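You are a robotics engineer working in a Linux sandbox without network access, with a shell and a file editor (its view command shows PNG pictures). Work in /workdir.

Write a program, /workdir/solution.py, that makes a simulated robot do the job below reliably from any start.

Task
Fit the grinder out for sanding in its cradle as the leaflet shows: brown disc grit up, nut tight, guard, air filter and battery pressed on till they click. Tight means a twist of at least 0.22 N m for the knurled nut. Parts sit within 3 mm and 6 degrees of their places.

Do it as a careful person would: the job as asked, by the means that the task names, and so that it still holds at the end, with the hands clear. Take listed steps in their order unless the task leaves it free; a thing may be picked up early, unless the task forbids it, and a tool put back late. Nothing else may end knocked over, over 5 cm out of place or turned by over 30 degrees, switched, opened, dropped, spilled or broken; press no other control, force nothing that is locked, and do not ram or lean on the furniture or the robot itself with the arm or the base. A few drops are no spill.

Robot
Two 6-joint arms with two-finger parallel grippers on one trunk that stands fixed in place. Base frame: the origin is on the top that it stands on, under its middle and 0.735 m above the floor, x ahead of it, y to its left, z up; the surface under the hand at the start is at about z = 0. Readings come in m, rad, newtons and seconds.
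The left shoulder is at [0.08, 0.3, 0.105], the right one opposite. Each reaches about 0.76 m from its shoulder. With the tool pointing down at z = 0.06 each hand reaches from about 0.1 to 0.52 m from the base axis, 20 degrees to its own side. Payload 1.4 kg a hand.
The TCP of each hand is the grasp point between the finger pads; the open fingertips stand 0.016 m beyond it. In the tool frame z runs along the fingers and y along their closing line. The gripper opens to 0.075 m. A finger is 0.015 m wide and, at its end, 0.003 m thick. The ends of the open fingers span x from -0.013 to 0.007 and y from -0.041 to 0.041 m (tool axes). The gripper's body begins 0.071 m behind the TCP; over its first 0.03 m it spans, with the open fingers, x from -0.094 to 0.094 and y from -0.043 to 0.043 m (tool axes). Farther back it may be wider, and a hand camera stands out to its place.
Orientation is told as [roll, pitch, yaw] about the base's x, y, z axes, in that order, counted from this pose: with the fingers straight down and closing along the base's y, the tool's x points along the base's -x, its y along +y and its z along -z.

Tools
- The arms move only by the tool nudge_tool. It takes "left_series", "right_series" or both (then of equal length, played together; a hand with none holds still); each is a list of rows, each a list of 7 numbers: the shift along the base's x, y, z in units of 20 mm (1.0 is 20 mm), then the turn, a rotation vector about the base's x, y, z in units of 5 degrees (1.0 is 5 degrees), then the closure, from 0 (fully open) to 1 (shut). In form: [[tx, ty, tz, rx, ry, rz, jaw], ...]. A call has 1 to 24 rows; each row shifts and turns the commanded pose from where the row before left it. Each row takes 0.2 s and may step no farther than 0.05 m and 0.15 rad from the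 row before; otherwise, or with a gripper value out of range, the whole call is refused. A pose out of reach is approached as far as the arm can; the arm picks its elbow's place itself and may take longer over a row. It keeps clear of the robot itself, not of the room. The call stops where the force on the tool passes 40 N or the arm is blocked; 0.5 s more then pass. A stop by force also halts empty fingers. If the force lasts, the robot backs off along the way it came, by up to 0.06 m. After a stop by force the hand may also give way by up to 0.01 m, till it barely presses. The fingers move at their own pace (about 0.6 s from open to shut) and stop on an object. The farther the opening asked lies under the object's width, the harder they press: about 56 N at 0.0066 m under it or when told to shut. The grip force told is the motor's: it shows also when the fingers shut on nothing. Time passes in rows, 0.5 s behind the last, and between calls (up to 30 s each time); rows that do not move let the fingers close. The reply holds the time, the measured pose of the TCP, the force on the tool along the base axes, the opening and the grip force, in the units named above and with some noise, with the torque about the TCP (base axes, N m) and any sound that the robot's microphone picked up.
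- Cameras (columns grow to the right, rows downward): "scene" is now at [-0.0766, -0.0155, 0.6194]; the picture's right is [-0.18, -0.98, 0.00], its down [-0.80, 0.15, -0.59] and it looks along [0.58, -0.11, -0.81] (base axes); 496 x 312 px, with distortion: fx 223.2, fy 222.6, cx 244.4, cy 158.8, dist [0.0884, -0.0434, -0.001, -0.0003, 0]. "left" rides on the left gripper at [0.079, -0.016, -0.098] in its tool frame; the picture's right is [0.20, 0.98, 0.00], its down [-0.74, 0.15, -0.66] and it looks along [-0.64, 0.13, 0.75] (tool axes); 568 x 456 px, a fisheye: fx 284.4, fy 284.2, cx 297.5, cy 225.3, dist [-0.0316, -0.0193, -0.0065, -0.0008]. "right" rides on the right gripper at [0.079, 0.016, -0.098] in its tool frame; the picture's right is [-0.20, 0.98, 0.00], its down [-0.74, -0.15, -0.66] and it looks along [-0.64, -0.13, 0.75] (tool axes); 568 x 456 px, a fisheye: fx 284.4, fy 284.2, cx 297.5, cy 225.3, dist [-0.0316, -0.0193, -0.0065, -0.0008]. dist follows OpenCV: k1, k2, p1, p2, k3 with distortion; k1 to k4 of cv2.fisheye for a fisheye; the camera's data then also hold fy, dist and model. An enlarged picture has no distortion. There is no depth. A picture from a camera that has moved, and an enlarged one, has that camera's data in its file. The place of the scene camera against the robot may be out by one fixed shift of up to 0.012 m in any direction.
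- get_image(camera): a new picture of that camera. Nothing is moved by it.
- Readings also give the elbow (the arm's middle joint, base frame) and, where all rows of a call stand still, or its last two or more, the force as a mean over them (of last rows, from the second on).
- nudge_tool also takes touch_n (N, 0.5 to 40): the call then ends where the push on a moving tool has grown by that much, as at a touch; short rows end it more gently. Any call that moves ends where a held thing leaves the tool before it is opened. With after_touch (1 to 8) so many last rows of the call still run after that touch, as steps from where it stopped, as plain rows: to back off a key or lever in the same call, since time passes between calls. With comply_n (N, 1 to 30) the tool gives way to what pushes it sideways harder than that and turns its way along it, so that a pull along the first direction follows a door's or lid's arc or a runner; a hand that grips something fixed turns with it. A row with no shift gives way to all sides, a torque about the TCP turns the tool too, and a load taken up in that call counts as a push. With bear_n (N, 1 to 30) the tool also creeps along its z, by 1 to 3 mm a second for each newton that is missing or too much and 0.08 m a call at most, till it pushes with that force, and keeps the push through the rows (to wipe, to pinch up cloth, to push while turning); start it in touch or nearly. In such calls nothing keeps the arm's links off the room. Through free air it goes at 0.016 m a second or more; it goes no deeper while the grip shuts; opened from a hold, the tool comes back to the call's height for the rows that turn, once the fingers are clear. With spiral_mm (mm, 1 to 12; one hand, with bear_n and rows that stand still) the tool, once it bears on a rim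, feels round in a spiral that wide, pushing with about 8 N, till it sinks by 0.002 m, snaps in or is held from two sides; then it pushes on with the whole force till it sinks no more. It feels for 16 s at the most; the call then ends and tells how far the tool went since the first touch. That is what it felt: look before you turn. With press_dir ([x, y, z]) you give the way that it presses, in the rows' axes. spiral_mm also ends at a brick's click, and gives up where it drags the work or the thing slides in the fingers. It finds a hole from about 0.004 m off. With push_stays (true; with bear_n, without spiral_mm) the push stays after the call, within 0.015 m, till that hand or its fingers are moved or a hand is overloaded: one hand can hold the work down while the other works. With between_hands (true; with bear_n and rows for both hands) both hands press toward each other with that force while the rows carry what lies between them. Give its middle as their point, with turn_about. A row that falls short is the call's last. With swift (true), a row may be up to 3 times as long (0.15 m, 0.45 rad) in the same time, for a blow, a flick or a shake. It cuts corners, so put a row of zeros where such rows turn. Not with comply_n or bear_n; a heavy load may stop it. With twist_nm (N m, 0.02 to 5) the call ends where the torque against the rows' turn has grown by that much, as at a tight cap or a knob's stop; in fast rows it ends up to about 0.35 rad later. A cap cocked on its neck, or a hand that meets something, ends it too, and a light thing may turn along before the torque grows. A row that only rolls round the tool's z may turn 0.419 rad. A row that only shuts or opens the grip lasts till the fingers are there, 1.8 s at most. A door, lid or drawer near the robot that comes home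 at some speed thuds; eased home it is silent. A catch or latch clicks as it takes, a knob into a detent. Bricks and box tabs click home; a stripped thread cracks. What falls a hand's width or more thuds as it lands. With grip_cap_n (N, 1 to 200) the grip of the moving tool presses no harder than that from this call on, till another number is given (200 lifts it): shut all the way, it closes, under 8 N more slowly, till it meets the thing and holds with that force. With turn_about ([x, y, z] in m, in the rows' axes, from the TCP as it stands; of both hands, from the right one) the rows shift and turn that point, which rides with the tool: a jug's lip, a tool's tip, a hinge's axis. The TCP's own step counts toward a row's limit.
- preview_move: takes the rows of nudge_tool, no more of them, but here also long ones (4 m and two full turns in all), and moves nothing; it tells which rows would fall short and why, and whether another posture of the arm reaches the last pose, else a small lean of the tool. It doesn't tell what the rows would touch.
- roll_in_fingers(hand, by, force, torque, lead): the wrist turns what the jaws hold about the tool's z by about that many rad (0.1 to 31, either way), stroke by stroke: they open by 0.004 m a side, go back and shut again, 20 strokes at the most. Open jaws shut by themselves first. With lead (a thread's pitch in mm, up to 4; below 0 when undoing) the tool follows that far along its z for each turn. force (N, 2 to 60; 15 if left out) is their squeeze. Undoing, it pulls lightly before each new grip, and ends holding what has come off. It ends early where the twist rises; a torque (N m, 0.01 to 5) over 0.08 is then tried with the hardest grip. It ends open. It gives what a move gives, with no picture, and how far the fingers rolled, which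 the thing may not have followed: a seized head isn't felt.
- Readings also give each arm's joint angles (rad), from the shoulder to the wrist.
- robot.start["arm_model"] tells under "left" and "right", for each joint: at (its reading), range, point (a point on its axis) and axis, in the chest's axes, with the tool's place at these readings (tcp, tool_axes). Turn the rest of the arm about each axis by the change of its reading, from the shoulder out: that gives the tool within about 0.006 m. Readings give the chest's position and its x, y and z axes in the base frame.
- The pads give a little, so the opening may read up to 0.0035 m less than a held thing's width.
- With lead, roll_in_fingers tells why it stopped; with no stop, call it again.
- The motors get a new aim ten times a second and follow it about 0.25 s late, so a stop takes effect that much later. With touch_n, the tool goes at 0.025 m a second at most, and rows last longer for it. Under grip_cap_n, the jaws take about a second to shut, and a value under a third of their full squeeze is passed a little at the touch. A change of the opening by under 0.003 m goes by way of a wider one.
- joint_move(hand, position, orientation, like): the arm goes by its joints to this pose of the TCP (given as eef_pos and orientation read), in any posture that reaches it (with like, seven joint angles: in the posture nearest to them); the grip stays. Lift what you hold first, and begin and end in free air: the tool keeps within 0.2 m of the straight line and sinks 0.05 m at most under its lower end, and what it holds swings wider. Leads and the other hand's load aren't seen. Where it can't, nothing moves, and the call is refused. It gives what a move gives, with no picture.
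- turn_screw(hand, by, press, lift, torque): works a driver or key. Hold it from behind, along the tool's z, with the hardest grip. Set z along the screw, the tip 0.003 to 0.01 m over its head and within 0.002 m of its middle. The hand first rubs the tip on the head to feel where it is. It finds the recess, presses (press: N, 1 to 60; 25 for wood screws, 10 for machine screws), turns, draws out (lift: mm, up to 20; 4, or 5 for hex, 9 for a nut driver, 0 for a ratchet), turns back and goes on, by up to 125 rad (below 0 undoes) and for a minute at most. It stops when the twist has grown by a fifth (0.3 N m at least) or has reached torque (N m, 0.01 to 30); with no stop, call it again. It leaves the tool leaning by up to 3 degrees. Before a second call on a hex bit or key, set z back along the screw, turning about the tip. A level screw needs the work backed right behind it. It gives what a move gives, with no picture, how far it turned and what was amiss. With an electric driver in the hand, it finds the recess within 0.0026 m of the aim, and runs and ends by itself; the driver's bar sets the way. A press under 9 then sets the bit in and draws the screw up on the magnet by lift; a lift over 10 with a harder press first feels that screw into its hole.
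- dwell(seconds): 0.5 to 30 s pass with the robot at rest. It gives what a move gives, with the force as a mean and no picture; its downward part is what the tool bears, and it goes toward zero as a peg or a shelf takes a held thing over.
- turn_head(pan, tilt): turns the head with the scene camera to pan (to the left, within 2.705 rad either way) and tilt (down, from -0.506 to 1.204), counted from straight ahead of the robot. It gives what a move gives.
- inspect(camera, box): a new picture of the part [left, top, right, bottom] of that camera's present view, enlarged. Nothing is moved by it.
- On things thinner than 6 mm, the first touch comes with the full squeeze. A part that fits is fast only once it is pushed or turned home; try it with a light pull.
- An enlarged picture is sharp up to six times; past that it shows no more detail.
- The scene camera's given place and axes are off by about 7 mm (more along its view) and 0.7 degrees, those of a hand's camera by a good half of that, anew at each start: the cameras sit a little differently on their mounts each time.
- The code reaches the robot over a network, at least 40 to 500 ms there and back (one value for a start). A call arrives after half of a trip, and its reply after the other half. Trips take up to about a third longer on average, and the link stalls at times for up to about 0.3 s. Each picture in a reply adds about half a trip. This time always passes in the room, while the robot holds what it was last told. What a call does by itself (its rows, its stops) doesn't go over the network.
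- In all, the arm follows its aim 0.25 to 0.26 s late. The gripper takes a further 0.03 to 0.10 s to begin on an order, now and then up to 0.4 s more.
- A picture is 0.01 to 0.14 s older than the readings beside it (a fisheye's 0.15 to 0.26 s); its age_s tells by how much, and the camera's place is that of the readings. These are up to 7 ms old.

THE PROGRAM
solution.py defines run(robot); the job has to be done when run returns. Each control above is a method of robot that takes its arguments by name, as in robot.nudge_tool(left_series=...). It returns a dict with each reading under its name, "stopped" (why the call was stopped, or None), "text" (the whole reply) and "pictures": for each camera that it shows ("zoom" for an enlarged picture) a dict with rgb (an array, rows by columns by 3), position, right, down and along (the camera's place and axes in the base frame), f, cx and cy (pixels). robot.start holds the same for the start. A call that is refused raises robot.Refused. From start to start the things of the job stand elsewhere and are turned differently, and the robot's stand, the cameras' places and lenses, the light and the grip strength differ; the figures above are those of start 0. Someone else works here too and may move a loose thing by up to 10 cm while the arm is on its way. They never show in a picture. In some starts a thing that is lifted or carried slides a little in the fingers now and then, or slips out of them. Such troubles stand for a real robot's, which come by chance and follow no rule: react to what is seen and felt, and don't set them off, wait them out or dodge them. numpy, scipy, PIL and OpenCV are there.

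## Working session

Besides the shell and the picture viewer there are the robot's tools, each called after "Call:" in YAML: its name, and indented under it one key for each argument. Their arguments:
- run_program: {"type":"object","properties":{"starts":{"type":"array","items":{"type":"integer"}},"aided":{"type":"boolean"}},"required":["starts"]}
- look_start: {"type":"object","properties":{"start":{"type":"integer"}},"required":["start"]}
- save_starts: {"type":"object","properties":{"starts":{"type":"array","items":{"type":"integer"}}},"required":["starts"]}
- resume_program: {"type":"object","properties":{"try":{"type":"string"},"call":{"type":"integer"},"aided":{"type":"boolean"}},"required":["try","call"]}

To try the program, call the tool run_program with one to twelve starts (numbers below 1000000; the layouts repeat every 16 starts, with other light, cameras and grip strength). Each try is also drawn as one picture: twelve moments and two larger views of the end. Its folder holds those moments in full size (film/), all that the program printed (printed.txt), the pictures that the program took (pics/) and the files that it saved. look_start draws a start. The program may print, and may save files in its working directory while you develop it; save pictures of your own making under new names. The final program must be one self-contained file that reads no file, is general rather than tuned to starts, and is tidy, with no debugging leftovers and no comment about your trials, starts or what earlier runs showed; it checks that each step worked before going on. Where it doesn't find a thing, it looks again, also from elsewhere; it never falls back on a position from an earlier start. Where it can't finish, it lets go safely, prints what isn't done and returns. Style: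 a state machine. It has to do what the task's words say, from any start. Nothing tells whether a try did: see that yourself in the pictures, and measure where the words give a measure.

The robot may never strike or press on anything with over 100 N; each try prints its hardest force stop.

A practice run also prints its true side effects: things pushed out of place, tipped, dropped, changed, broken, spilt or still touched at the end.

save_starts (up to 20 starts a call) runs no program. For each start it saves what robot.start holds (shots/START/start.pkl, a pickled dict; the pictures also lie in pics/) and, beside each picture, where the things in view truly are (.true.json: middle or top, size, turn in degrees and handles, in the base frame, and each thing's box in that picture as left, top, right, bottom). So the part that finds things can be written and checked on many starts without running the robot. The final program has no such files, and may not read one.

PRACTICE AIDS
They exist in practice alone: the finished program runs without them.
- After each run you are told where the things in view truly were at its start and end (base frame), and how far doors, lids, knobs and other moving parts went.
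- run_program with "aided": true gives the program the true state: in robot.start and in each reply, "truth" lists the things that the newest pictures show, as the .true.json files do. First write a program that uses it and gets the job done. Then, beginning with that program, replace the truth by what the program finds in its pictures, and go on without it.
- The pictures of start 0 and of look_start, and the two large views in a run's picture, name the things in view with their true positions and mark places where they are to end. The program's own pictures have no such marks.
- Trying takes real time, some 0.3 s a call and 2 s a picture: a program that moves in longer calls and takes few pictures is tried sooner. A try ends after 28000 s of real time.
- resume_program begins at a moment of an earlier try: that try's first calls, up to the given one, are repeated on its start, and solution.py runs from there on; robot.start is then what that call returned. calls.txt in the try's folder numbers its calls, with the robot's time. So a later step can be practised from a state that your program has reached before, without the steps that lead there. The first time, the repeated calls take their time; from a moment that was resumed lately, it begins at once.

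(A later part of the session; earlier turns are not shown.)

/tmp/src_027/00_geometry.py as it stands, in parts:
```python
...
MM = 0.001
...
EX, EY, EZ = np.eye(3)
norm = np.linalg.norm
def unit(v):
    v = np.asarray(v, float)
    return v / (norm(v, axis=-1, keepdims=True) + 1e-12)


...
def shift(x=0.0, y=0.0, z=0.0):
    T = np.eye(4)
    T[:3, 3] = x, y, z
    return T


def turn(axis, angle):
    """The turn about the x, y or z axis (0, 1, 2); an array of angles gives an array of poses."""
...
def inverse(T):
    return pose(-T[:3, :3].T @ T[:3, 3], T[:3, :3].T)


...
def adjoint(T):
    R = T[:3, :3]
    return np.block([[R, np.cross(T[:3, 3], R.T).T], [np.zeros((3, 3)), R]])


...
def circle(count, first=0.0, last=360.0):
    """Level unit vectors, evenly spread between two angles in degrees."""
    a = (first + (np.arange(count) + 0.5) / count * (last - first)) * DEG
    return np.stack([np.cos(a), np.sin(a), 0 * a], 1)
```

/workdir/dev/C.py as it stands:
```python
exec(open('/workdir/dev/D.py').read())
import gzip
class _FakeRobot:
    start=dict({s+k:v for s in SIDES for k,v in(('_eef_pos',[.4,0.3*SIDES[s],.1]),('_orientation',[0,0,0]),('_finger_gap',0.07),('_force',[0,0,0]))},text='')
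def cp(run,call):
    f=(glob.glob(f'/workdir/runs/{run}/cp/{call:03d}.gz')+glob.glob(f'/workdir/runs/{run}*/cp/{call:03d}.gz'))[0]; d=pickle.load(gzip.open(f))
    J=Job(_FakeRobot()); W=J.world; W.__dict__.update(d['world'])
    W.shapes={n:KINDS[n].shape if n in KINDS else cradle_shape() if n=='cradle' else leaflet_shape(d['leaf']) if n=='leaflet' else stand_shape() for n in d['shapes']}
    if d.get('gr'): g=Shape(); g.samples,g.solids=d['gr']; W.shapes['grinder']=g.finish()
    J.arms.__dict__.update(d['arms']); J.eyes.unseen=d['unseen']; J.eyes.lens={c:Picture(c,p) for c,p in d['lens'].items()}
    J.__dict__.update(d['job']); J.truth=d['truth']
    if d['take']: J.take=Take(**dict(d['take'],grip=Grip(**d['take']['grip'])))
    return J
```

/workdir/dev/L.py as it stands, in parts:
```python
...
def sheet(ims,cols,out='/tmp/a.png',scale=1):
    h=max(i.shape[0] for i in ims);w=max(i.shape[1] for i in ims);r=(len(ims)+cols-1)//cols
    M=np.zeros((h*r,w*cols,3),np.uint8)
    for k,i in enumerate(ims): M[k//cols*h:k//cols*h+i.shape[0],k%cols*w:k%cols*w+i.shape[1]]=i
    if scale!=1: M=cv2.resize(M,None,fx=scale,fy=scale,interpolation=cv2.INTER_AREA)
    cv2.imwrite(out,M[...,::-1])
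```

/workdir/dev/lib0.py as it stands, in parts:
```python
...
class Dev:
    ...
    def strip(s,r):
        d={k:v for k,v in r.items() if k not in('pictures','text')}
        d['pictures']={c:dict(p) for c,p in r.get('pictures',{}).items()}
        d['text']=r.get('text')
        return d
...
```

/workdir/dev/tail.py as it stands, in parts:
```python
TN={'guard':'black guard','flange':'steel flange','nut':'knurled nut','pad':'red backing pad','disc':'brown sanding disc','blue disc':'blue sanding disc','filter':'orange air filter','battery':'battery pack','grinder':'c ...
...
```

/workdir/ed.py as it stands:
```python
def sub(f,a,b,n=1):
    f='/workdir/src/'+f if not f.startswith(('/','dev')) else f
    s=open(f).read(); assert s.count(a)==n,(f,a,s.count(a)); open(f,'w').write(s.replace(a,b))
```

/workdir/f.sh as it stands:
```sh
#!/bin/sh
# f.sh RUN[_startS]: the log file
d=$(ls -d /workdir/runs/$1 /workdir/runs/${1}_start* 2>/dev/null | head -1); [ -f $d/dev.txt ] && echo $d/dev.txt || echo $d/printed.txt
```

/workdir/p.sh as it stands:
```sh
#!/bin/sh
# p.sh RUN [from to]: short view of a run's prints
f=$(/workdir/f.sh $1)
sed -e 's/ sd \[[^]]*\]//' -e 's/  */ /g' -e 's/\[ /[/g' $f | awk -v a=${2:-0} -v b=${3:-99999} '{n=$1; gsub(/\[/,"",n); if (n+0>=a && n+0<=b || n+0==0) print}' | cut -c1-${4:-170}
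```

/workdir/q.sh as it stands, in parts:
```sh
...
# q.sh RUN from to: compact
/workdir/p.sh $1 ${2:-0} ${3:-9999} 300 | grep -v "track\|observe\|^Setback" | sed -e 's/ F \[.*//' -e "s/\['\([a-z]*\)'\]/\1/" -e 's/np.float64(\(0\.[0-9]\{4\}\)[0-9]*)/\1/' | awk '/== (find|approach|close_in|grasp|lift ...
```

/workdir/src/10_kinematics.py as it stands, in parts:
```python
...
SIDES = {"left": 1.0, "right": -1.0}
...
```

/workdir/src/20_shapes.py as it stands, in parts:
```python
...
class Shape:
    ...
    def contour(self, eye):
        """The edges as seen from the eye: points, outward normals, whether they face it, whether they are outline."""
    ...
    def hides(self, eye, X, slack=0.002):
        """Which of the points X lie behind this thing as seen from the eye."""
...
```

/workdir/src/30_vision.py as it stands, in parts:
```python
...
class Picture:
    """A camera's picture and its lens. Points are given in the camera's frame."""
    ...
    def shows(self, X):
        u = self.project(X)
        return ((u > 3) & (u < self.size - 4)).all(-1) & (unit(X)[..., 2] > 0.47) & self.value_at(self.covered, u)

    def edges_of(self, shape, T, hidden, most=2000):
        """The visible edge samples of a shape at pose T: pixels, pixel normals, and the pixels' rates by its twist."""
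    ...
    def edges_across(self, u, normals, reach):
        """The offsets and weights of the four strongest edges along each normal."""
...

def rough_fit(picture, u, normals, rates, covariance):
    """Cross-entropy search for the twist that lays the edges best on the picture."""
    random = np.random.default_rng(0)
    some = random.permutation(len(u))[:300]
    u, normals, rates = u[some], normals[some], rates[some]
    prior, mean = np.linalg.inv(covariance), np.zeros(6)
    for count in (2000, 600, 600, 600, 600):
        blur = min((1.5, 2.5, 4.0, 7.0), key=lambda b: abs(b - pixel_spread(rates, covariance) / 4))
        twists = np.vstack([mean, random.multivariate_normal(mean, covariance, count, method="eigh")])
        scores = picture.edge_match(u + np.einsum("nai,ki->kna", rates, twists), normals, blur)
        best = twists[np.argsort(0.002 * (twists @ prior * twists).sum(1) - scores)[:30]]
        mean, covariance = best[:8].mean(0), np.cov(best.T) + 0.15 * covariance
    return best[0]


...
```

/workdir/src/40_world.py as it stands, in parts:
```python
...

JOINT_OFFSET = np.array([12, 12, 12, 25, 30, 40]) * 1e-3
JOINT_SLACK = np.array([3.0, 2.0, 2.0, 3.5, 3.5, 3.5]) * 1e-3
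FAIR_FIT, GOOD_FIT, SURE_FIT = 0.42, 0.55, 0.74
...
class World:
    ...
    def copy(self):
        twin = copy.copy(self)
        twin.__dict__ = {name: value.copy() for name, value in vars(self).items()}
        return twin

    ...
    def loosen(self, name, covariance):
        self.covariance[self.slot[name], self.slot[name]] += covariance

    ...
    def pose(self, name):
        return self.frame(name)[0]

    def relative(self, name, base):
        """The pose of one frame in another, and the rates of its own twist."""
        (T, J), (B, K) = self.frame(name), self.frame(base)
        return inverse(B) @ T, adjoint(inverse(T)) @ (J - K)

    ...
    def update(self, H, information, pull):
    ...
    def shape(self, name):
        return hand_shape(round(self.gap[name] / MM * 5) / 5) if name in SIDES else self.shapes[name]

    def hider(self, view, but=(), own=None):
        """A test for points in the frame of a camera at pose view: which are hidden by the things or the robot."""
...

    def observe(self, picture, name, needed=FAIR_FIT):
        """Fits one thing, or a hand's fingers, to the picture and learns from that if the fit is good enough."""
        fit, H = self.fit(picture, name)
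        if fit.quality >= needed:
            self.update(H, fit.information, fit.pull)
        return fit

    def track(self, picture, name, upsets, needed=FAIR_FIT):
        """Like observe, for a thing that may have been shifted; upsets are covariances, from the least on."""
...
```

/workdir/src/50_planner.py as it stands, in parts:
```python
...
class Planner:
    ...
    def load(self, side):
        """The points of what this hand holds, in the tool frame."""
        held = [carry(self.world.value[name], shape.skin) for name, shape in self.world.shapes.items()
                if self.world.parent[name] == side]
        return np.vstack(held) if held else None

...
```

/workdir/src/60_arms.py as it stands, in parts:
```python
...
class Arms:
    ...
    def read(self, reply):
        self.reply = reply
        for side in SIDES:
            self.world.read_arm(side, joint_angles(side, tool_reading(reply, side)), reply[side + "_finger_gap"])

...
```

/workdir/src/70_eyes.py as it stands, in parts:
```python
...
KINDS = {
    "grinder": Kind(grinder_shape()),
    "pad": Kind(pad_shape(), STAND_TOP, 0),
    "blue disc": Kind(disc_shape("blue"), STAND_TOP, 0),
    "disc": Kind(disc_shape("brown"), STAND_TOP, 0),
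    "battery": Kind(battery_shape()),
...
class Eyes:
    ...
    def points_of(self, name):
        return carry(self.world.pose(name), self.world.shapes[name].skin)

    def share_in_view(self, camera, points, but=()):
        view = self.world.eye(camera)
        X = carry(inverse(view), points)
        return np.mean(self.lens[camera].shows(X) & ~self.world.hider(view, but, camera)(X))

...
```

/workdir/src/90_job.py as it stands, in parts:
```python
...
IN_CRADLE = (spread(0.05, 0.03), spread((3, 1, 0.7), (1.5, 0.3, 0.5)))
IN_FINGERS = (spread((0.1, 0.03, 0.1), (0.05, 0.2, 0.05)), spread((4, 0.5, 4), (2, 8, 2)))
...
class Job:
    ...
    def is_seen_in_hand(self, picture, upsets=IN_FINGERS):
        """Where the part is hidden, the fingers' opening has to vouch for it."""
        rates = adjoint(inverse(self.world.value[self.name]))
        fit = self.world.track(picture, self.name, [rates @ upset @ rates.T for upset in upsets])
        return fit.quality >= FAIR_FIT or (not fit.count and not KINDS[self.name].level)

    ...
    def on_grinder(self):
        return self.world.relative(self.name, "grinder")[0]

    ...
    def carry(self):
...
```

View /tmp/a.png

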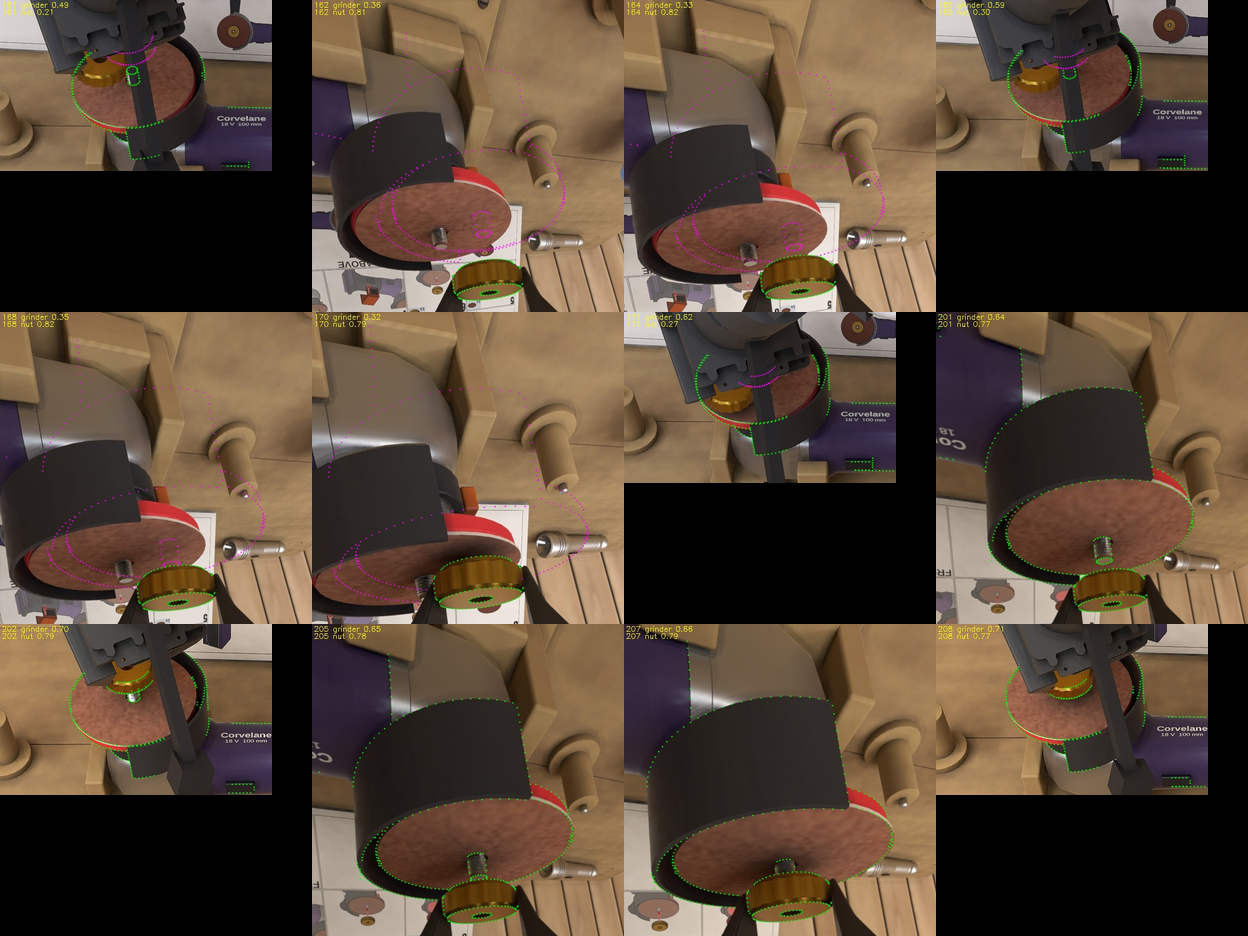

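```bash
cd /workdir; ./p.sh 035_start33 0 158 140 | grep "right\|== find" | grep -v "== [a-eg-z]\|seat\|settle\|== find.*nut" | grep -v "observe left\|track left" | cut -c1-100| awk 'NR<=14 || NR>=24'; python3 - <<'E'
exec(open('dev/C.py').read())
import os
for r in ('035_start33','035_start41'):
  last=None
  for f in sorted(os.listdir(f'runs/{r}/cp')):
    d=pickle.load(gzip.open(f'runs/{r}/cp/{f}')); w=d['world']; v=w['value']['right offset']*1000; k=w['slot']['right offset']
    if (last is None or abs(v-last).max()>6) and int(f[:3])<210: print(r,f,d['state'],v.round(0),np.sqrt(np.diag(w['covariance'])[k]).round(4)*1000); last=v
E
```

```text
[0 1s] observe right right q0.84 n101 d [-1.6 -6.3 7.1] [0.7 0.2 -0.1]
[10 27s] == find ['guard'] left TRUE [193. -317. 27.] z0 tilt 0 yaw -173.0 gap 74.8 F [0.1 -0.2 1.2]
[42 143s] == find ['flange'] left TRUE [276. 173. 4.] z0 tilt 0 yaw 78.0 gap 17.4 F [-1.6 -2.1 -7.2]
[83 296s] == find ['pad'] left TRUE [280. 240. 69.] z60 tilt 0 yaw -90.0 gap 50.2 F [0.5 -1.9 -4.8]
[117 397s] == find ['disc'] left TRUE [420. 240. 61.] z60 tilt 0 yaw -90.0 gap 22.9 F [-0.6 -2. -5.1
[151 509s] observe right grinder q0.51 n511 d [0. 0. 0.] [0. 0. 0.]
[151 510s] observe right cradle q0.67 n168 d [-4.9 12.8 19.2] [-1. 3.4 -3.7]
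[151 510s] observe right battery q0.52 n199 d [0. 0. 0.] [0. 0. 0.]
[151 510s] observe right filter q0.55 n86 d [6.8 6.7 -2.4] [-0.7 0.5 -1. ]
[151 510s] observe right nut q0.23 n120 d [0. 0. 0.] [0. 0. 0.]
[151 510s] track right nut q0.78 n121 d [16.1 -4.3 1.2] [-0.5 0.2 0. ]
[153 516s] track right nut q0.78 n117 d [0.6 -2.3 0.3] [-0.3 -0.1 -0.2]
[155 521s] take right direct 1.27 miss [-0.6 0.4 -1.7]
[158 530s] track right nut q0.83 n103 d [-2.4 0.2 -1.2] [0.4 1.1 0. ]
035_start33 000.gz survey [0. 0. 0. 0. 0. 0.] [12. 12. 12. 25. 30. 40.]
035_start33 151.gz close_in [ -41.   23.  -36.   51.   40. -127.] [6.9 7.4 6.9 6.5 5.9 9.5]
035_start33 191.gz find [ -38.   32.  -41.   51.   36. -127.] [6.4 6.8 6.6 6.2 5.4 8.9]
035_start41 000.gz survey [0. 0. 0. 0. 0. 0.] [12. 12. 12. 25. 30. 40.]
035_start41 022.gz approach [  3.  15.  -8.  13. -27. -24.] [10.4  6.1  6.2  5.7  5.6 10.1]
035_start41 025.gz close_in [  2.  10.  -8.  12. -15. -22.] [5.2 4.  3.6 4.  4.3 6.6]
035_start41 041.gz close_in [  3.   4.   3.  10. -11. -21.] [4.1 3.5 3.  3.5 3.7 5.9]
035_start41 052.gz align [ -4.   8.  -1.  18. -14. -35.] [2.8 2.5 2.7 3.  2.8 4.8]
035_start41 205.gz insert [ -5.   7.   0.  23.  -8. -39.] [1.4 1.5 2.  1.9 1.6 3.7]
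```

```bash
cd /workdir; cat dev/replay.py; cat > dev/first.py <<'E'
exec(open('/workdir/dev/C.py').read())
def cases(runs):
    for d in sorted(sum((glob.glob(f'/workdir/runs/{r}_start*') for r in runs),[])):
        name=os.path.basename(d); log=pickle.load(open(d+'/log.pkl','rb')); cps=sorted(int(f[:3]) for f in os.listdir(d+'/cp'))
        for side in SIDES:
            i=next((i for i,(n,k,r) in enumerate(log) if n=='get_image' and k['camera']==side),None)
            if i is None or i<10: continue
            c=max(c for c in cps if c<i)
            if c<5: continue
            J=cp(name,c)
            for n,k,r in log[c+1:i]:
                if side+'_eef_pos' in r: J.arms.read(r)
            ref=cp(name,cps[-1]).world.value[side+' offset']
            yield name,side,i,J,log[i][2]['pictures'][side],ref
if __name__=='__main__':
    out=[]
    for name,side,i,J,pic,ref in cases(['034','035']):
        d=dict(vars(J.world)); out.append((name,side,i,ref,pic))
        print(name,side,i,(ref*1000).round())
E
python3 dev/first.py | awk '{printf "%s; ", $0} NR%2==0{print ""}' | sed 's/_start/_/g; s/  */ /g'
```

```text
exec(open('/workdir/dev/C.py').read())
np.set_printoptions(precision=1,suppress=True)
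def replay(run,start,c0,c1,shape=None,verbose=True,ims=None):
    J=cp(f'{run:03d}',c0); L=loadrun(run,start); W=J.world; name=J.name; errs=[]
    if shape: W.shapes[name]=shape
    for i in range(c0+1,c1+1):
        n,k,d=L[i]
        if 'left_eef_pos' in d and n in('nudge_tool','joint_move'): J.arms.read(d)
        if n in('inspect','get_image'):
            cam=k['camera']; pic=Picture(cam,d['pictures']['zoom' if n=='inspect' else cam])
            W.track(pic,'grinder',IN_CRADLE); b=W.value[name]
            rates=adjoint(inverse(b)); qs=[]
            for u in IN_FINGERS:
                t=W.copy(); t.loosen(name,rates@u@rates.T); qs.append(t.fit(pic,name)[0].quality)
            J.is_seen_in_hand(pic,IN_FINGERS[:1] if KINDS[name].level and cam in SIDES else IN_FINGERS); tr=[t for j in range(i+1) for t in L[j][2].get('truth') or [] if t['name']==TN[name]][-1]
            g=[t for j in range(i+1) for t in L[j][2].get('truth') or [] if t['name']=='cordless grinder'][-1]
            T=J.on_grinder(); G=shift(g['centre'][0]-0.051,g['centre'][1]+0.096)@turn(2,-np.pi/2)
            e=(G@T)[:3,3]-tr['centre']; errs.append(e*1000)
            if verbose: print(i,cam,'q %.2f %.2f'%tuple(qs),'d',to_twist(inverse(b)@W.value[name])*([1000]*3+[57]*3),'err',e*1000)
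            if ims is not None: ims.append((pic.rgb,overlay(W,pic,[name])))
    return np.array(errs)
034_0 left 75 [ 10. 2. -3. -27. 30. 61.]; 034_0 right 12 [ 7. 2. 0. -25. 33. -37.]; 
034_11 left 33 [11. 1. 1. 22. -4. 43.]; 034_11 right 12 [-34. 11. 7. 67. -15. -3.]; 
034_12 left 88 [ 4. 5. -11. -19. 24. 16.]; 034_12 right 13 [ -1. 9. -8. -23. 6. 2.]; 
034_13 left 30 [ 3. 7. -5. -3. 14. -5.]; 034_13 right 13 [-17. 2. 3. -2. -25. 27.]; 
034_15 left 77 [-26. 13. 6. 56. -6. -89.]; 034_7 left 61 [-4. -5. 1. 5. 14. 62.]; 
034_7 right 12 [ 7. -1. -0. -6. 19. 11.]; 035_32 left 77 [ 11. 2. -5. -24. 27. 64.]; 
035_32 right 12 [ 7. 0. 2. -26. 34. -37.]; 035_33 left 13 [17. 2. 1. 15. 13. 12.]; 
035_33 right 151 [ -39. 34. -43. 53. 36. -128.]; 035_34 left 47 [ 1. 9. -9. 22. 22. -33.]; 
035_34 right 12 [-3. 12. -5. 13. -7. 48.]; 035_36 left 32 [ 9. 9. -3. 41. 9. 13.]; 
035_36 right 13 [ -7. 11. 5. 55. 9. -46.]; 035_37 left 93 [ -33. -5. 11. 46. 25. -102.]; 
035_37 right 12 [ 39. 13. -14. -33. -7. 34.]; 035_38 left 51 [ 4. -0. 14. 41. 33. -8.]; 
035_38 right 12 [ -6. 4. 11. 41. -28. 6.]; 035_39 left 64 [-7. -4. -0. 6. 14. 64.]; 
035_39 right 12 [ 9. 1. -5. -3. 16. 6.]; 035_43 left 121 [12. 6. -3. 22. -8. 40.]; 
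035_43 right 12 [-37. 9. 8. 70. -21. -2.]; 
```

```bash
cd /workdir; cat > /tmp/e.py <<'E'
from ed import sub
sub('40_world.py','JOINT_OFFSET = np.array([12, 12, 12, 25, 30, 40]) * 1e-3','JOINT_OFFSET = np.array([19, 10, 10, 36, 26, 50]) * 1e-3')
sub('30_vision.py','''def rough_fit(picture, u, normals, rates, covariance):
    """Cross-entropy search for the twist that lays the edges best on the picture."""
    random = np.random.default_rng(0)
''','''def rough_fit(picture, u, normals, rates, covariance, seed=0):
    """Cross-entropy search for the twist that lays the edges best on the picture."""
    random = np.random.default_rng(seed)
''')
sub('40_world.py','''    def observe(self, picture, name, needed=FAIR_FIT):''','''    def take_bearings(self, picture, names, seed):
        """Where a camera's pose is vague, several things together tell it more surely than one."""
        camera, edges = picture.camera + " camera", []
        for name in names:
            T, hidden = self.relative(name, camera)[0], self.hider(self.pose(camera), (name,), picture.camera)
            u, normals, rates = picture.edges_of(self.shapes[name], T, hidden)
            edges.append((u, normals, -rates @ adjoint(inverse(T))))
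        u, normals, rates = map(np.concatenate, zip(*edges))
        H = self.relative(camera, names[0])[1]
        if len(u) > 60:
            J = np.einsum("na,nai->ni", normals, rates)
            information = 0.4 * J.T @ J / len(u)
            self.update(H, information, information @ rough_fit(picture, u, normals, rates, H @ self.covariance @ H.T, seed))

    def observe(self, picture, name, needed=FAIR_FIT):''')
E
PYTHONPATH=. python3 /tmp/e.py; cat > /tmp/t.py <<'E'
exec(open('/workdir/dev/first.py').read().split("if __name__")[0])
rng=np.random.default_rng(int(sys.argv[1])); np.set_printoptions(precision=2)
def names_in(J,W,pic):
    E=copy.copy(J.eyes); E.world=W
    return [n for n in ("grinder","cradle",*list(KINDS)[1:]) if n in W.shapes and not W.parent[n] and E.share_in_view(pic.camera,E.points_of(n),(n,))>0.35]
def look(J,W,pic,seed):
    W=W.copy(); names=names_in(J,W,pic)
    if not names: return 0,W
    if seed is not None: W.take_bearings(pic,names,seed)
    f=[W.observe(pic,n,GOOD_FIT) for n in names]
    w=np.sqrt([x.count for x in f])+1e-9
    return np.average([x.quality for x in f],weights=w),W
for k,(name,side,i,J,data,ref) in enumerate(cases(['034','035'])):
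    if k%2!=int(sys.argv[1]): continue
    pic=Picture(side,data); W=J.world; sl=W.slot[side+' offset']; W.covariance[sl,sl]=np.diag(JOINT_OFFSET**2)
    R=W.copy(); R.value[side+' offset']=ref; R.covariance[sl,sl]*=0.05; q0,R=look(J,R,pic,None); o=f'{name} {side} ref {q0:.2f} |'
    for trial in range(3):
        if trial: W.value[side+' offset']=ref+rng.normal(0,1.3*JOINT_OFFSET)
        for seed in (None,0,1):
            t=time.time(); q,V=look(J,W,pic,seed); e=norm((V.relative(side,'grinder')[0]-R.relative(side,'grinder')[0])[:3,3])*1000
            o+=f' {q:.2f}/{e:.0f}'
        o+=' |'
    print(o,f'{time.time()-t:.1f}s',flush=True)
E
export OMP_NUM_THREADS=1; (python3 /tmp/t.py 0 > /tmp/o0 & python3 /tmp/t.py 1 > /tmp/o1; wait); cat /tmp/o0 /tmp/o1 | sed 's/_start/_/'
```

```text
034_0 left ref 0.70 | 0.69/1 0.70/1 0.70/1 | 0.70/1 0.70/1 0.70/1 | 0.70/0 0.70/1 0.70/1 | 0.9s
034_11 left ref 0.76 | 0.77/2 0.77/3 0.77/3 | 0.77/3 0.76/4 0.76/4 | 0.77/1 0.77/2 0.76/2 | 0.3s
034_12 left ref 0.72 | 0.72/1 0.73/1 0.73/1 | 0.72/1 0.73/1 0.73/1 | 0.71/1 0.72/1 0.72/1 | 0.7s
034_13 left ref 0.77 | 0.78/3 0.78/2 0.78/2 | 0.77/2 0.78/2 0.78/2 | 0.79/7 0.79/7 0.79/7 | 0.5s
034_15 left ref 0.71 | 0.70/0 0.70/1 0.70/1 | 0.70/2 0.70/1 0.70/1 | 0.70/1 0.70/0 0.70/1 | 0.7s
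034_7 right ref 0.79 | 0.79/0 0.79/0 0.79/0 | 0.80/0 0.79/0 0.79/0 | 0.79/1 0.79/0 0.79/0 | 0.3s
035_32 right ref 0.79 | 0.79/0 0.79/0 0.79/0 | 0.79/2 0.79/1 0.79/1 | 0.79/1 0.79/0 0.79/0 | 0.2s
035_33 right ref 0.60 | 0.52/19 0.71/4 0.71/4 | 0.62/2 0.69/4 0.67/4 | 0.45/29 0.67/3 0.67/3 | 0.6s
035_34 right ref 0.70 | 0.70/1 0.70/0 0.71/0 | 0.69/0 0.70/1 0.70/0 | 0.69/1 0.70/1 0.71/0 | 0.6s
035_36 right ref 0.71 | 0.73/1 0.73/1 0.72/1 | 0.72/1 0.72/1 0.72/0 | 0.72/1 0.73/1 0.73/1 | 0.4s
035_37 right ref 0.73 | 0.76/1 0.76/0 0.75/0 | 0.75/1 0.74/1 0.74/1 | 0.79/2 0.80/1 0.79/1 | 0.3s
035_38 right ref 0.38 | 0.62/62 0.36/7 0.36/4 | 0.39/8 0.38/8 0.39/7 | 0.40/8 0.38/6 0.38/6 | 0.3s
035_39 right ref 0.81 | 0.82/0 0.82/0 0.82/0 | 0.80/1 0.81/1 0.81/1 | 0.81/1 0.81/0 0.81/0 | 0.3s
035_43 right ref 0.22 | 0.22/20 0.23/14 0.22/14 | 0.21/31 0.22/14 0.21/14 | 0.80/37 0.80/37 0.80/37 | 0.3s
034_0 right ref 0.79 | 0.79/1 0.79/0 0.79/0 | 0.79/1 0.79/1 0.79/1 | 0.79/1 0.79/1 0.79/1 | 0.2s
034_11 right ref 0.80 | 0.77/4 0.77/4 0.77/4 | 0.80/1 0.77/3 0.77/3 | 0.78/2 0.79/1 0.79/1 | 0.2s
034_12 right ref 0.60 | 0.60/1 0.60/1 0.60/1 | 0.55/4 0.54/5 0.54/5 | 0.60/1 0.60/1 0.60/1 | 0.3s
034_13 right ref 0.74 | 0.70/1 0.74/0 0.74/0 | 0.70/1 0.74/0 0.74/0 | 0.70/1 0.74/0 0.74/0 | 0.5s
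034_7 left ref 0.72 | 0.73/0 0.73/0 0.73/0 | 0.74/0 0.74/0 0.74/0 | 0.72/1 0.72/0 0.73/0 | 0.6s
035_32 left ref 0.69 | 0.67/1 0.68/1 0.68/1 | 0.68/1 0.69/1 0.69/1 | 0.68/1 0.69/1 0.69/1 | 0.5s
035_33 left ref 0.83 | 0.83/1 0.83/1 0.83/1 | 0.84/1 0.83/1 0.83/1 | 0.84/2 0.84/1 0.84/1 | 0.3s
035_34 left ref 0.74 | 0.74/1 0.74/1 0.74/1 | 0.74/0 0.75/0 0.74/0 | 0.39/16 0.75/1 0.75/1 | 0.5s
035_36 left ref 0.71 | 0.70/1 0.70/1 0.71/1 | 0.71/1 0.70/0 0.71/0 | 0.71/9 0.71/10 0.71/10 | 0.3s
035_37 left ref 0.71 | 0.76/1 0.77/2 0.77/2 | 0.75/2 0.75/2 0.75/2 | 0.76/1 0.77/1 0.77/1 | 0.4s
035_38 left ref 0.80 | 0.81/2 0.80/1 0.80/0 | 0.81/2 0.80/0 0.80/0 | 0.80/0 0.80/1 0.80/0 | 0.3s
035_39 left ref 0.72 | 0.72/1 0.72/0 0.72/0 | 0.74/0 0.74/0 0.74/0 | 0.72/0 0.72/0 0.72/0 | 0.7s
035_43 left ref 0.76 | 0.77/0 0.77/0 0.77/0 | 0.77/0 0.77/0 0.77/0 | 0.76/1 0.77/0 0.77/0 | 0.5s
```

```bash
cd /workdir; cat > dev/bench.py <<'E'
exec(open('/workdir/dev/C.py').read())
np.set_printoptions(precision=1,suppress=True)
def episodes(runs,parts):
    for d in sorted(sum((glob.glob(f'/workdir/runs/{r}_start*') for r in runs),[])):
        name=os.path.basename(d); st=[]
        for l in open(d+'/dev.txt'):
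            if '] == ' in l: w=l.replace('[',' ').replace(']',' ').split(); st.append((int(w[0]),w[3],w[4].strip("'")))
        log=None
        for k,(c,s,p) in enumerate(st):
            if s=='carry' and p in parts and [x[1] for x in st[k+1:k+3]]==['align','insert'] and len(st)>k+3:
                log=log or pickle.load(open(d+'/log.pkl','rb'))
                yield name,p,c,st[k+2][0],st[k+3][0],log
def truth_off(L,i,part):
    last={}
    for j in range(i+1):
        for t in L[j][2].get('truth') or []: last[t['name']]=t
    g,t=last['cordless grinder'],last[TN[part]]
    G=shift(g['centre'][0]-0.051,g['centre'][1]+0.096)@turn(2,-np.pi/2)
    return carry(inverse(G),np.array([t['centre']]))[0]
def play(name,part,c0,c1,c2,L,look):
    J=cp(name,c0); out=[]
    for i in range(c0+1,c2+1):
        n,k,d=L[i]
        if n in('nudge_tool','joint_move'): J.arms.read(d)
        if n in('inspect','get_image'):
            cam=k['camera']; look(J,Picture(cam,d['pictures']['zoom' if n=='inspect' else cam]))
            out.append((i,cam,(carry(J.on_grinder(),KINDS[part].shape.middle[None])[0]-truth_off(L,i,part))*1000))
    return out
E
cat > /tmp/t.py <<'E'
exec(open('/workdir/dev/bench.py').read())
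def v0(J,p): J.world.track(p,'grinder',IN_CRADLE); J.is_seen_in_hand(p)
def v1(J,p): J.world.track(p,'grinder',IN_CRADLE); J.is_seen_in_hand(p,IN_FINGERS if p.camera in SIDES else IN_FINGERS[:1])
def v2(J,p):
    J.world.track(p,'grinder',IN_CRADLE)
    if p.camera in SIDES: J.is_seen_in_hand(p)
    else: J.world.loosen(J.side+' slack',np.diag(JOINT_SLACK**2)); J.is_seen_in_hand(p,IN_FINGERS[:1])
for k,(name,part,c0,c1,c2,L) in enumerate(episodes(['034','035'],[sys.argv[1]])):
    if name=='035_start33': continue
    o=f'{name[4:]:8s}'
    for v in (v0,v1,v2):
        r=play(name,part,c0,c1,c2,L,v); o+=f' | {[e for i,c,e in r if i==c1][0]} {r[-1][2]}'
    print(o,flush=True)
E
export OMP_NUM_THREADS=1; (timeout 560 python3 /tmp/t.py nut > /tmp/o0 & timeout 560 python3 /tmp/t.py flange > /tmp/o1; wait); cat /tmp/o0 | sed 's/  */ /g; s/\[ /[/g'; echo; cat /tmp/o1 | sed 's/  */ /g; s/\[ /[/g' | head -8
```

```text
start0 | [0.3 1.5 -1.7] [0.6 1.1 -1.8] | [0.3 1.5 -1.7] [0.6 1.1 -1.8] | [0.5 1.6 -1.8] [0.4 1.3 -2.1]
start11 | [1.4 2.2 -1.7] [0.2 -0.3 -1.1] | [1.4 2.2 -1.7] [0.2 -0.3 -1.1] | [0.8 1.1 -1. ] [-0.1 -0.2 -1.2]
start12 | [1.1 1.2 -1.4] [0.3 -0. -1. ] | [1.1 1.2 -1.4] [0.6 0.2 -0.9] | [1.5 1.4 -1.5] [0.2 0.8 -1.4]
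start13 | [-0.9 2.2 -1.2] [-0.3 0.9 -1.4] | [-0.8 1.5 8.5] [-0. 0.8 7.3] | [-2. 3.5 -1.6] [-0.7 2.3 -3.2]
start14 | [-0.1 0.7 -0.9] [-0. 2.7 -1.3] | [-0.1 0.7 -0.9] [-0. 2.7 -1.3] | [-0.2 1. -1.1] [0.2 3.4 -2.1]
start15 | [-0.9 2.1 -2.1] [-0.3 1.5 -1.6] | [-0.9 2.1 -2.1] [-0.3 1.5 -1.6] | [-0.4 1.4 -1.6] [-0. 1.4 -2. ]
start7 | [-2.3 2.7 -1.3] [-0.4 0.9 -1.3] | [-2.3 2.7 -1.3] [-0.4 0.9 -1.3] | [-1.2 1.5 -0.9] [-0.4 1.4 -2.1]
start8 | [-0.1 -0.1 -1.2] [-0.4 -1.1 -0.8] | [-0.1 -0.1 -1.2] [-0.4 -1.1 -0.8] | [-0.1 0.1 -2.1] [-0.4 -0.3 -1.6]
start32 | [-0.1 1.4 -0.8] [1.6 0.3 -0.9] | [0.3 2.4 -1.3] [1.4 -0. -0.8] | [0.2 1.4 -1.3] [1.4 -0. -1.4]
start34 | [-2.9 4. -1.2] [-2.1 3. -0.9] | [-2.1 3. -0.9] [-2.2 3.1 -0.9] | [-2.4 3.3 -1. ] [-2.3 3.1 -0.9]
start34 | [-3. 5.6 -7.3] [-1.2 4.4 -7.3] | [-3. 5.6 -7.3] [-1.2 4.3 -7.3] | [-3.1 5.9 -7.3] [-1. 5.1 -8.2]
start35 | [-1. 3.8 -1.9] [-0.4 2.2 -1.6] | [-1. 3.8 -1.9] [-0.4 2.2 -1.6] | [-1.7 5.4 -2.3] [-0.5 3.7 -3.7]
start36 | [-1.8 1.1 -1.3] [-0.5 0.3 -0.5] | [-1.8 1.1 -1.3] [-0.5 0.3 -0.5] | [-0.6 0.2 -0.9] [-0.3 0.9 -0.8]
start38 | [-1.2 0.8 -0.7] [-0.9 0.5 -0.7] | [-1.2 0.8 -0.7] [-0.9 0.5 -0.7] | [-1.2 0.9 -0.5] [-0.8 1.2 -1.3]
start39 | [-0.5 0.4 -0.2] [0. 0.6 -0.8] | [-0.5 0.4 -0.2] [0. 0.6 -0.8] | [-1.5 2.4 -0.7] [-0.3 2.3 -2.7]
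start40 | [-0.6 1.9 -1.5] [0. 0.5 -0.9] | [-0.6 1.9 -1.5] [0. 0.5 -0.9] | [-0.4 1.6 -1.4] [-0.2 2.8 -3.3]
start41 | [-1.1 3.8 -1.2] [-0.3 1.2 -1.2] | [-1.1 3.8 -1.2] [-0.3 1.2 -1.2] | [-1.2 4. -1.3] [-0.6 2.8 -3.2]
start42 | [0.6 0.7 -0.8] [0.5 0.9 -0.6] | [0.6 0.7 -0.8] [0.5 0.9 -0.6] | [0.7 0.8 -0.9] [0. 1.7 -1.6]
start43 | [0.1 0.7 -0.7] [-0.1 0.6 -0.8] | [0.1 0.7 -0.7] [-0.1 0.6 -0.8] | [1.1 2.2 -1.8] [-0.6 1.7 -2.1]

start0 | [0.2 0.2 -0.3] [-0.5 -0.6 0.3] | [0.2 0.2 -0.3] [-0.6 -0.3 0.2] | [0.5 -0.1 0.1] [-0.5 -0.3 0.6]
start11 | [-1.5 2. -1. ] [0.4 0.2 0.7] | [-1.1 1.6 -0.7] [0.4 0.1 0.7] | [-1. 1.4 -0.7] [0.3 0.1 0.3]
start12 | [-0.5 0.5 -0.2] [-0. -0. -0.2] | [-0.5 0.5 -0.2] [-0. -0. -0.2] | [-0.5 0.4 -0.2] [-0.2 0.2 -0.2]
start13 | [-0.5 -0.1 -0.8] [-0.5 0.1 -0.6] | [-0.9 -0.9 -0.3] [-0.5 -0.2 -0.4] | [-1.5 -1.6 0.5] [-0.4 -1. 0.5]
start14 | [0.9 -1. -0. ] [0.3 -0.3 -1.3] | [0.9 -1. -0. ] [0.5 -0.8 -0.3] | [0.9 -0.7 -0.1] [0.6 -0.6 -0.5]
start15 | [-0.3 -0.3 -0.1] [-0.4 -0. 0.1] | [-0.5 -0.2 -0. ] [-0.4 0.2 -0.2] | [-0.5 -0. -0.1] [-0.3 0.5 -0. ]
start7 | [0.4 1.5 -0.3] [0.1 1.4 -0.7] | [0.2 1. -0.3] [-0.1 1.3 -0.5] | [0.1 0.8 -0.2] [0. 1.2 -0.3]
start8 | [0.2 0.1 0.6] [-0.5 -0.2 -0.1] | [0.6 0.3 0.3] [-0.4 -0.2 -0.2] | [0.5 0.5 0.4] [-0.6 0.8 -1.3]
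```

```bash
cd /workdir; cat > /tmp/t.py <<'E'
exec(open('/workdir/dev/bench.py').read())
part=sys.argv[1]; A=[]
for k,(name,part,c0,c1,c2,L) in enumerate(episodes(['034','035'],[part])):
    if name in('035_start33','035_start34'): continue
    def h(J,p):
        if p.camera in SIDES: J.world.track(p,'grinder',IN_CRADLE); J.is_seen_in_hand(p); h.J=J
    r=play(name,part,c0,c1,c1,L,h); J=h.J; e=r[-1][2]
    C=J.world.relative(J.side+' camera','grinder')[0]; v=J.on_grinder()[:3,3]-C[:3,3]; d=norm(v); v=v/d; s=unit(np.cross(v,EZ)); u=np.cross(s,v)
    A.append((e@v,e@s,e@u,*e)); print(name[4:],J.side,'dist %.0f'%(d*1000),'view',v,'err',e,'along/side/up',np.array(A[-1][:3]),flush=True)
print(np.mean(A,0),np.std(A,0))
E
export OMP_NUM_THREADS=1; (timeout 560 python3 /tmp/t.py nut > /tmp/o0 & timeout 560 python3 /tmp/t.py flange > /tmp/o1; wait); cat /tmp/o0 | sed 's/  */ /g; s/\[ /[/g'; echo; tail -1 /tmp/o1
```

```text
start0 left dist 132 view [0.5 0.7 -0.5] err [0.8 2.1 -2. ] along/side/up [2.9 -0.6 -0.7]
start11 left dist 145 view [0.3 0.8 -0.5] err [1.3 1.9 -1.5] along/side/up [2.7 0.5 -0.1]
start12 left dist 139 view [0.7 0.5 -0.4] err [2.2 1.7 -1.8] along/side/up [3.3 -0.1 -0.6]
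start13 right dist 132 view [-0.6 0.8 -0.3] err [-1.7 1.9 9.5] along/side/up [-0.2 -0.2 9.9]
start14 right dist 136 view [-0.3 0.8 -0.5] err [-0.4 1.2 -1.2] along/side/up [1.7 0.1 -0.4]
start15 right dist 141 view [-0.3 0.8 -0.5] err [-0.8 2.1 -2. ] along/side/up [2.9 0. -0.6]
start7 right dist 139 view [-0.6 0.8 -0.3] err [-2.3 2.8 -1.5] along/side/up [3.9 -0.1 -0.3]
start8 left dist 157 view [-0.2 -0.1 -1. ] err [0.1 -0.1 -4.3] along/side/up [4.2 -0.1 -0.8]
start32 left dist 150 view [0.5 0.7 -0.5] err [0.4 2. -1.2] along/side/up [2.2 -0.8 -0. ]
start35 right dist 141 view [-0.4 0.9 -0.3] err [-1.4 4.6 -2.2] along/side/up [5.2 0.5 -0.5]
start36 right dist 135 view [-0.7 0.6 -0.4] err [-1.9 1.1 -1.5] along/side/up [2.6 -0.3 -0.5]
start38 right dist 143 view [-0.7 0.5 -0.4] err [-2.5 1.7 -1.2] along/side/up [3.3 -0. 0. ]
start39 right dist 136 view [-0.4 0.9 -0.3] err [-1.6 2.5 -0.8] along/side/up [3.1 -0.5 0.1]
start40 right dist 126 view [-0.6 0.7 -0.3] err [-1.1 2.5 -1.7] along/side/up [3. 0.7 -0.7]
start41 right dist 139 view [-0.3 0.9 -0.3] err [-1. 3.7 -1.3] along/side/up [4. 0.3 -0.1]
start42 left dist 149 view [0.6 0.7 -0.4] err [1.5 1.7 -1.4] along/side/up [2.6 0.2 -0.3]
start43 left dist 151 view [0.3 0.8 -0.5] err [1.4 2.4 -2.1] along/side/up [3.4 0.3 -0.4]
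[3. -0. 0.2 -0.4 2.1 -1.1] [1.1 0.4 2.4 1.4 1. 2.8]

[ 0.8 -0.  -0.  -0.   0.4 -0.5] [1.5 0.5 0.5 0.8 0.9 1.2]
```

```bash
cd /workdir; cat > /tmp/t.py <<'E'
exec(open('/workdir/dev/bench.py').read())
ims=[]; R={}
for k,(name,part,c0,c1,c2,L) in enumerate(episodes(['034','035'],['nut'])):
    if name in('035_start33','035_start34','034_start13','034_start8'): continue
    def h(J,p):
        if p.camera in SIDES: J.world.track(p,'grinder',IN_CRADLE); J.is_seen_in_hand(p); h.J=J; h.p=p
    r=play(name,part,c0,c1,c1,L,h); J,p=h.J,h.p; W=J.world
    T=W.relative('nut',J.side+' camera')[0]; G=W.relative('grinder',J.side+' camera')[0]
    for label,S,TT in(('nut',W.shapes['nut'],shift(*-0.0031*unit(T[:3,3]+0.007*T[:3,2]))@T),('nut0',W.shapes['nut'],T),('gr',W.shapes['grinder'],G)):
        hid=W.hider(W.eye(J.side),('nut',) if label!='gr' else ('grinder',),J.side)
        eye=inverse(TT)[:3,3]; X,normal,facing,outline=S.contour(eye); kk=np.flatnonzero(facing&p.shows(carry(TT,X))); kk=kk[~S.hides(eye,X[kk]+0.0004*normal[kk]*outline[kk,None])]; kk=kk[~hid(carry(TT,X[kk]))]
        u,n,rates=p.edges_of(S,TT,hid); assert len(u)==len(kk)
        off,w=p.edges_across(u,n,5); per=norm(rates[:,:,:3],axis=(1,2))*MM/np.sqrt(2)
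        b=np.argmax(w*np.exp(-0.5*(off/3)**2),1); o=off[np.arange(len(u)),b]/per; ww=w[np.arange(len(u)),b]
        P=S.P[kk]; rad=np.einsum('na,nai,ni->n',n,rates[:,:,:3],unit(P*(1,1,0)))*MM/per
        for Pi,oi,wi,ri,ki in zip(P,o,ww,rad,S.kind[kk]):
            key=(label,round(norm(Pi[:2])*1000,1) if norm(Pi[:2])>1e-4 else 0,round(Pi[2]*1000,1) if norm(Pi[:2])>1e-4 else 0)
            if wi>0.4 and abs(ri)>0.6: R.setdefault(key,[]).append(oi/ri)
        if label=='nut' and len(ims)<4:
            c=u.mean(0).astype(int); im=cv2.resize(p.rgb,None,fx=3,fy=3,interpolation=cv2.INTER_CUBIC)
            for q in u: cv2.circle(im,tuple(int(round((v*3+1)*16)) for v in q),18,(0,255,0),-1,cv2.LINE_AA,4)
            ims.append(np.pad(im,((300,300),(300,300),(0,0)))[c[1]*3+60:c[1]*3+480,c[0]*3+0:c[0]*3+600])
for k in sorted(R):
    if len(R[k])>45: print(k,len(R[k]),'radial %.2f +- %.2f'%(np.median(R[k]),np.std(R[k])))
sheet(ims,2)
E
python3 /tmp/t.py | sed 's/np.float64//g'
```

```text
('gr', (5.0), (151.8)) 88 radial -0.19 +- 0.37
('gr', (27.7), (104.9)) 90 radial -0.05 +- 0.18
('gr', (49.0), (151.0)) 188 radial 0.92 +- 0.62
('gr', (49.6), (152.4)) 831 radial 0.03 +- 0.42
('gr', (49.8), (145.3)) 284 radial 0.16 +- 0.51
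('gr', (56.0), (158.3)) 329 radial 0.07 +- 0.31
('gr', (58.0), (122.3)) 329 radial 0.02 +- 0.18
('gr', (58.0), (158.3)) 211 radial -0.04 +- 0.20
('nut', (5.4), (14.0)) 87 radial -0.21 +- 0.12
('nut', (16.5), (0.0)) 123 radial -0.57 +- 0.22
('nut', (18.5), (14.0)) 226 radial -0.34 +- 0.22
('nut', (19.5), (2.9)) 144 radial -0.43 +- 0.34
('nut', (19.5), (11.5)) 91 radial 0.05 +- 0.48
('nut0', (5.4), (14.0)) 87 radial -0.09 +- 0.08
('nut0', (16.5), (0.0)) 126 radial -0.01 +- 0.22
('nut0', (18.5), (14.0)) 226 radial 0.01 +- 0.16
('nut0', (19.5), (2.9)) 147 radial 0.05 +- 0.32
('nut0', (19.5), (11.5)) 104 radial 0.30 +- 0.59
```

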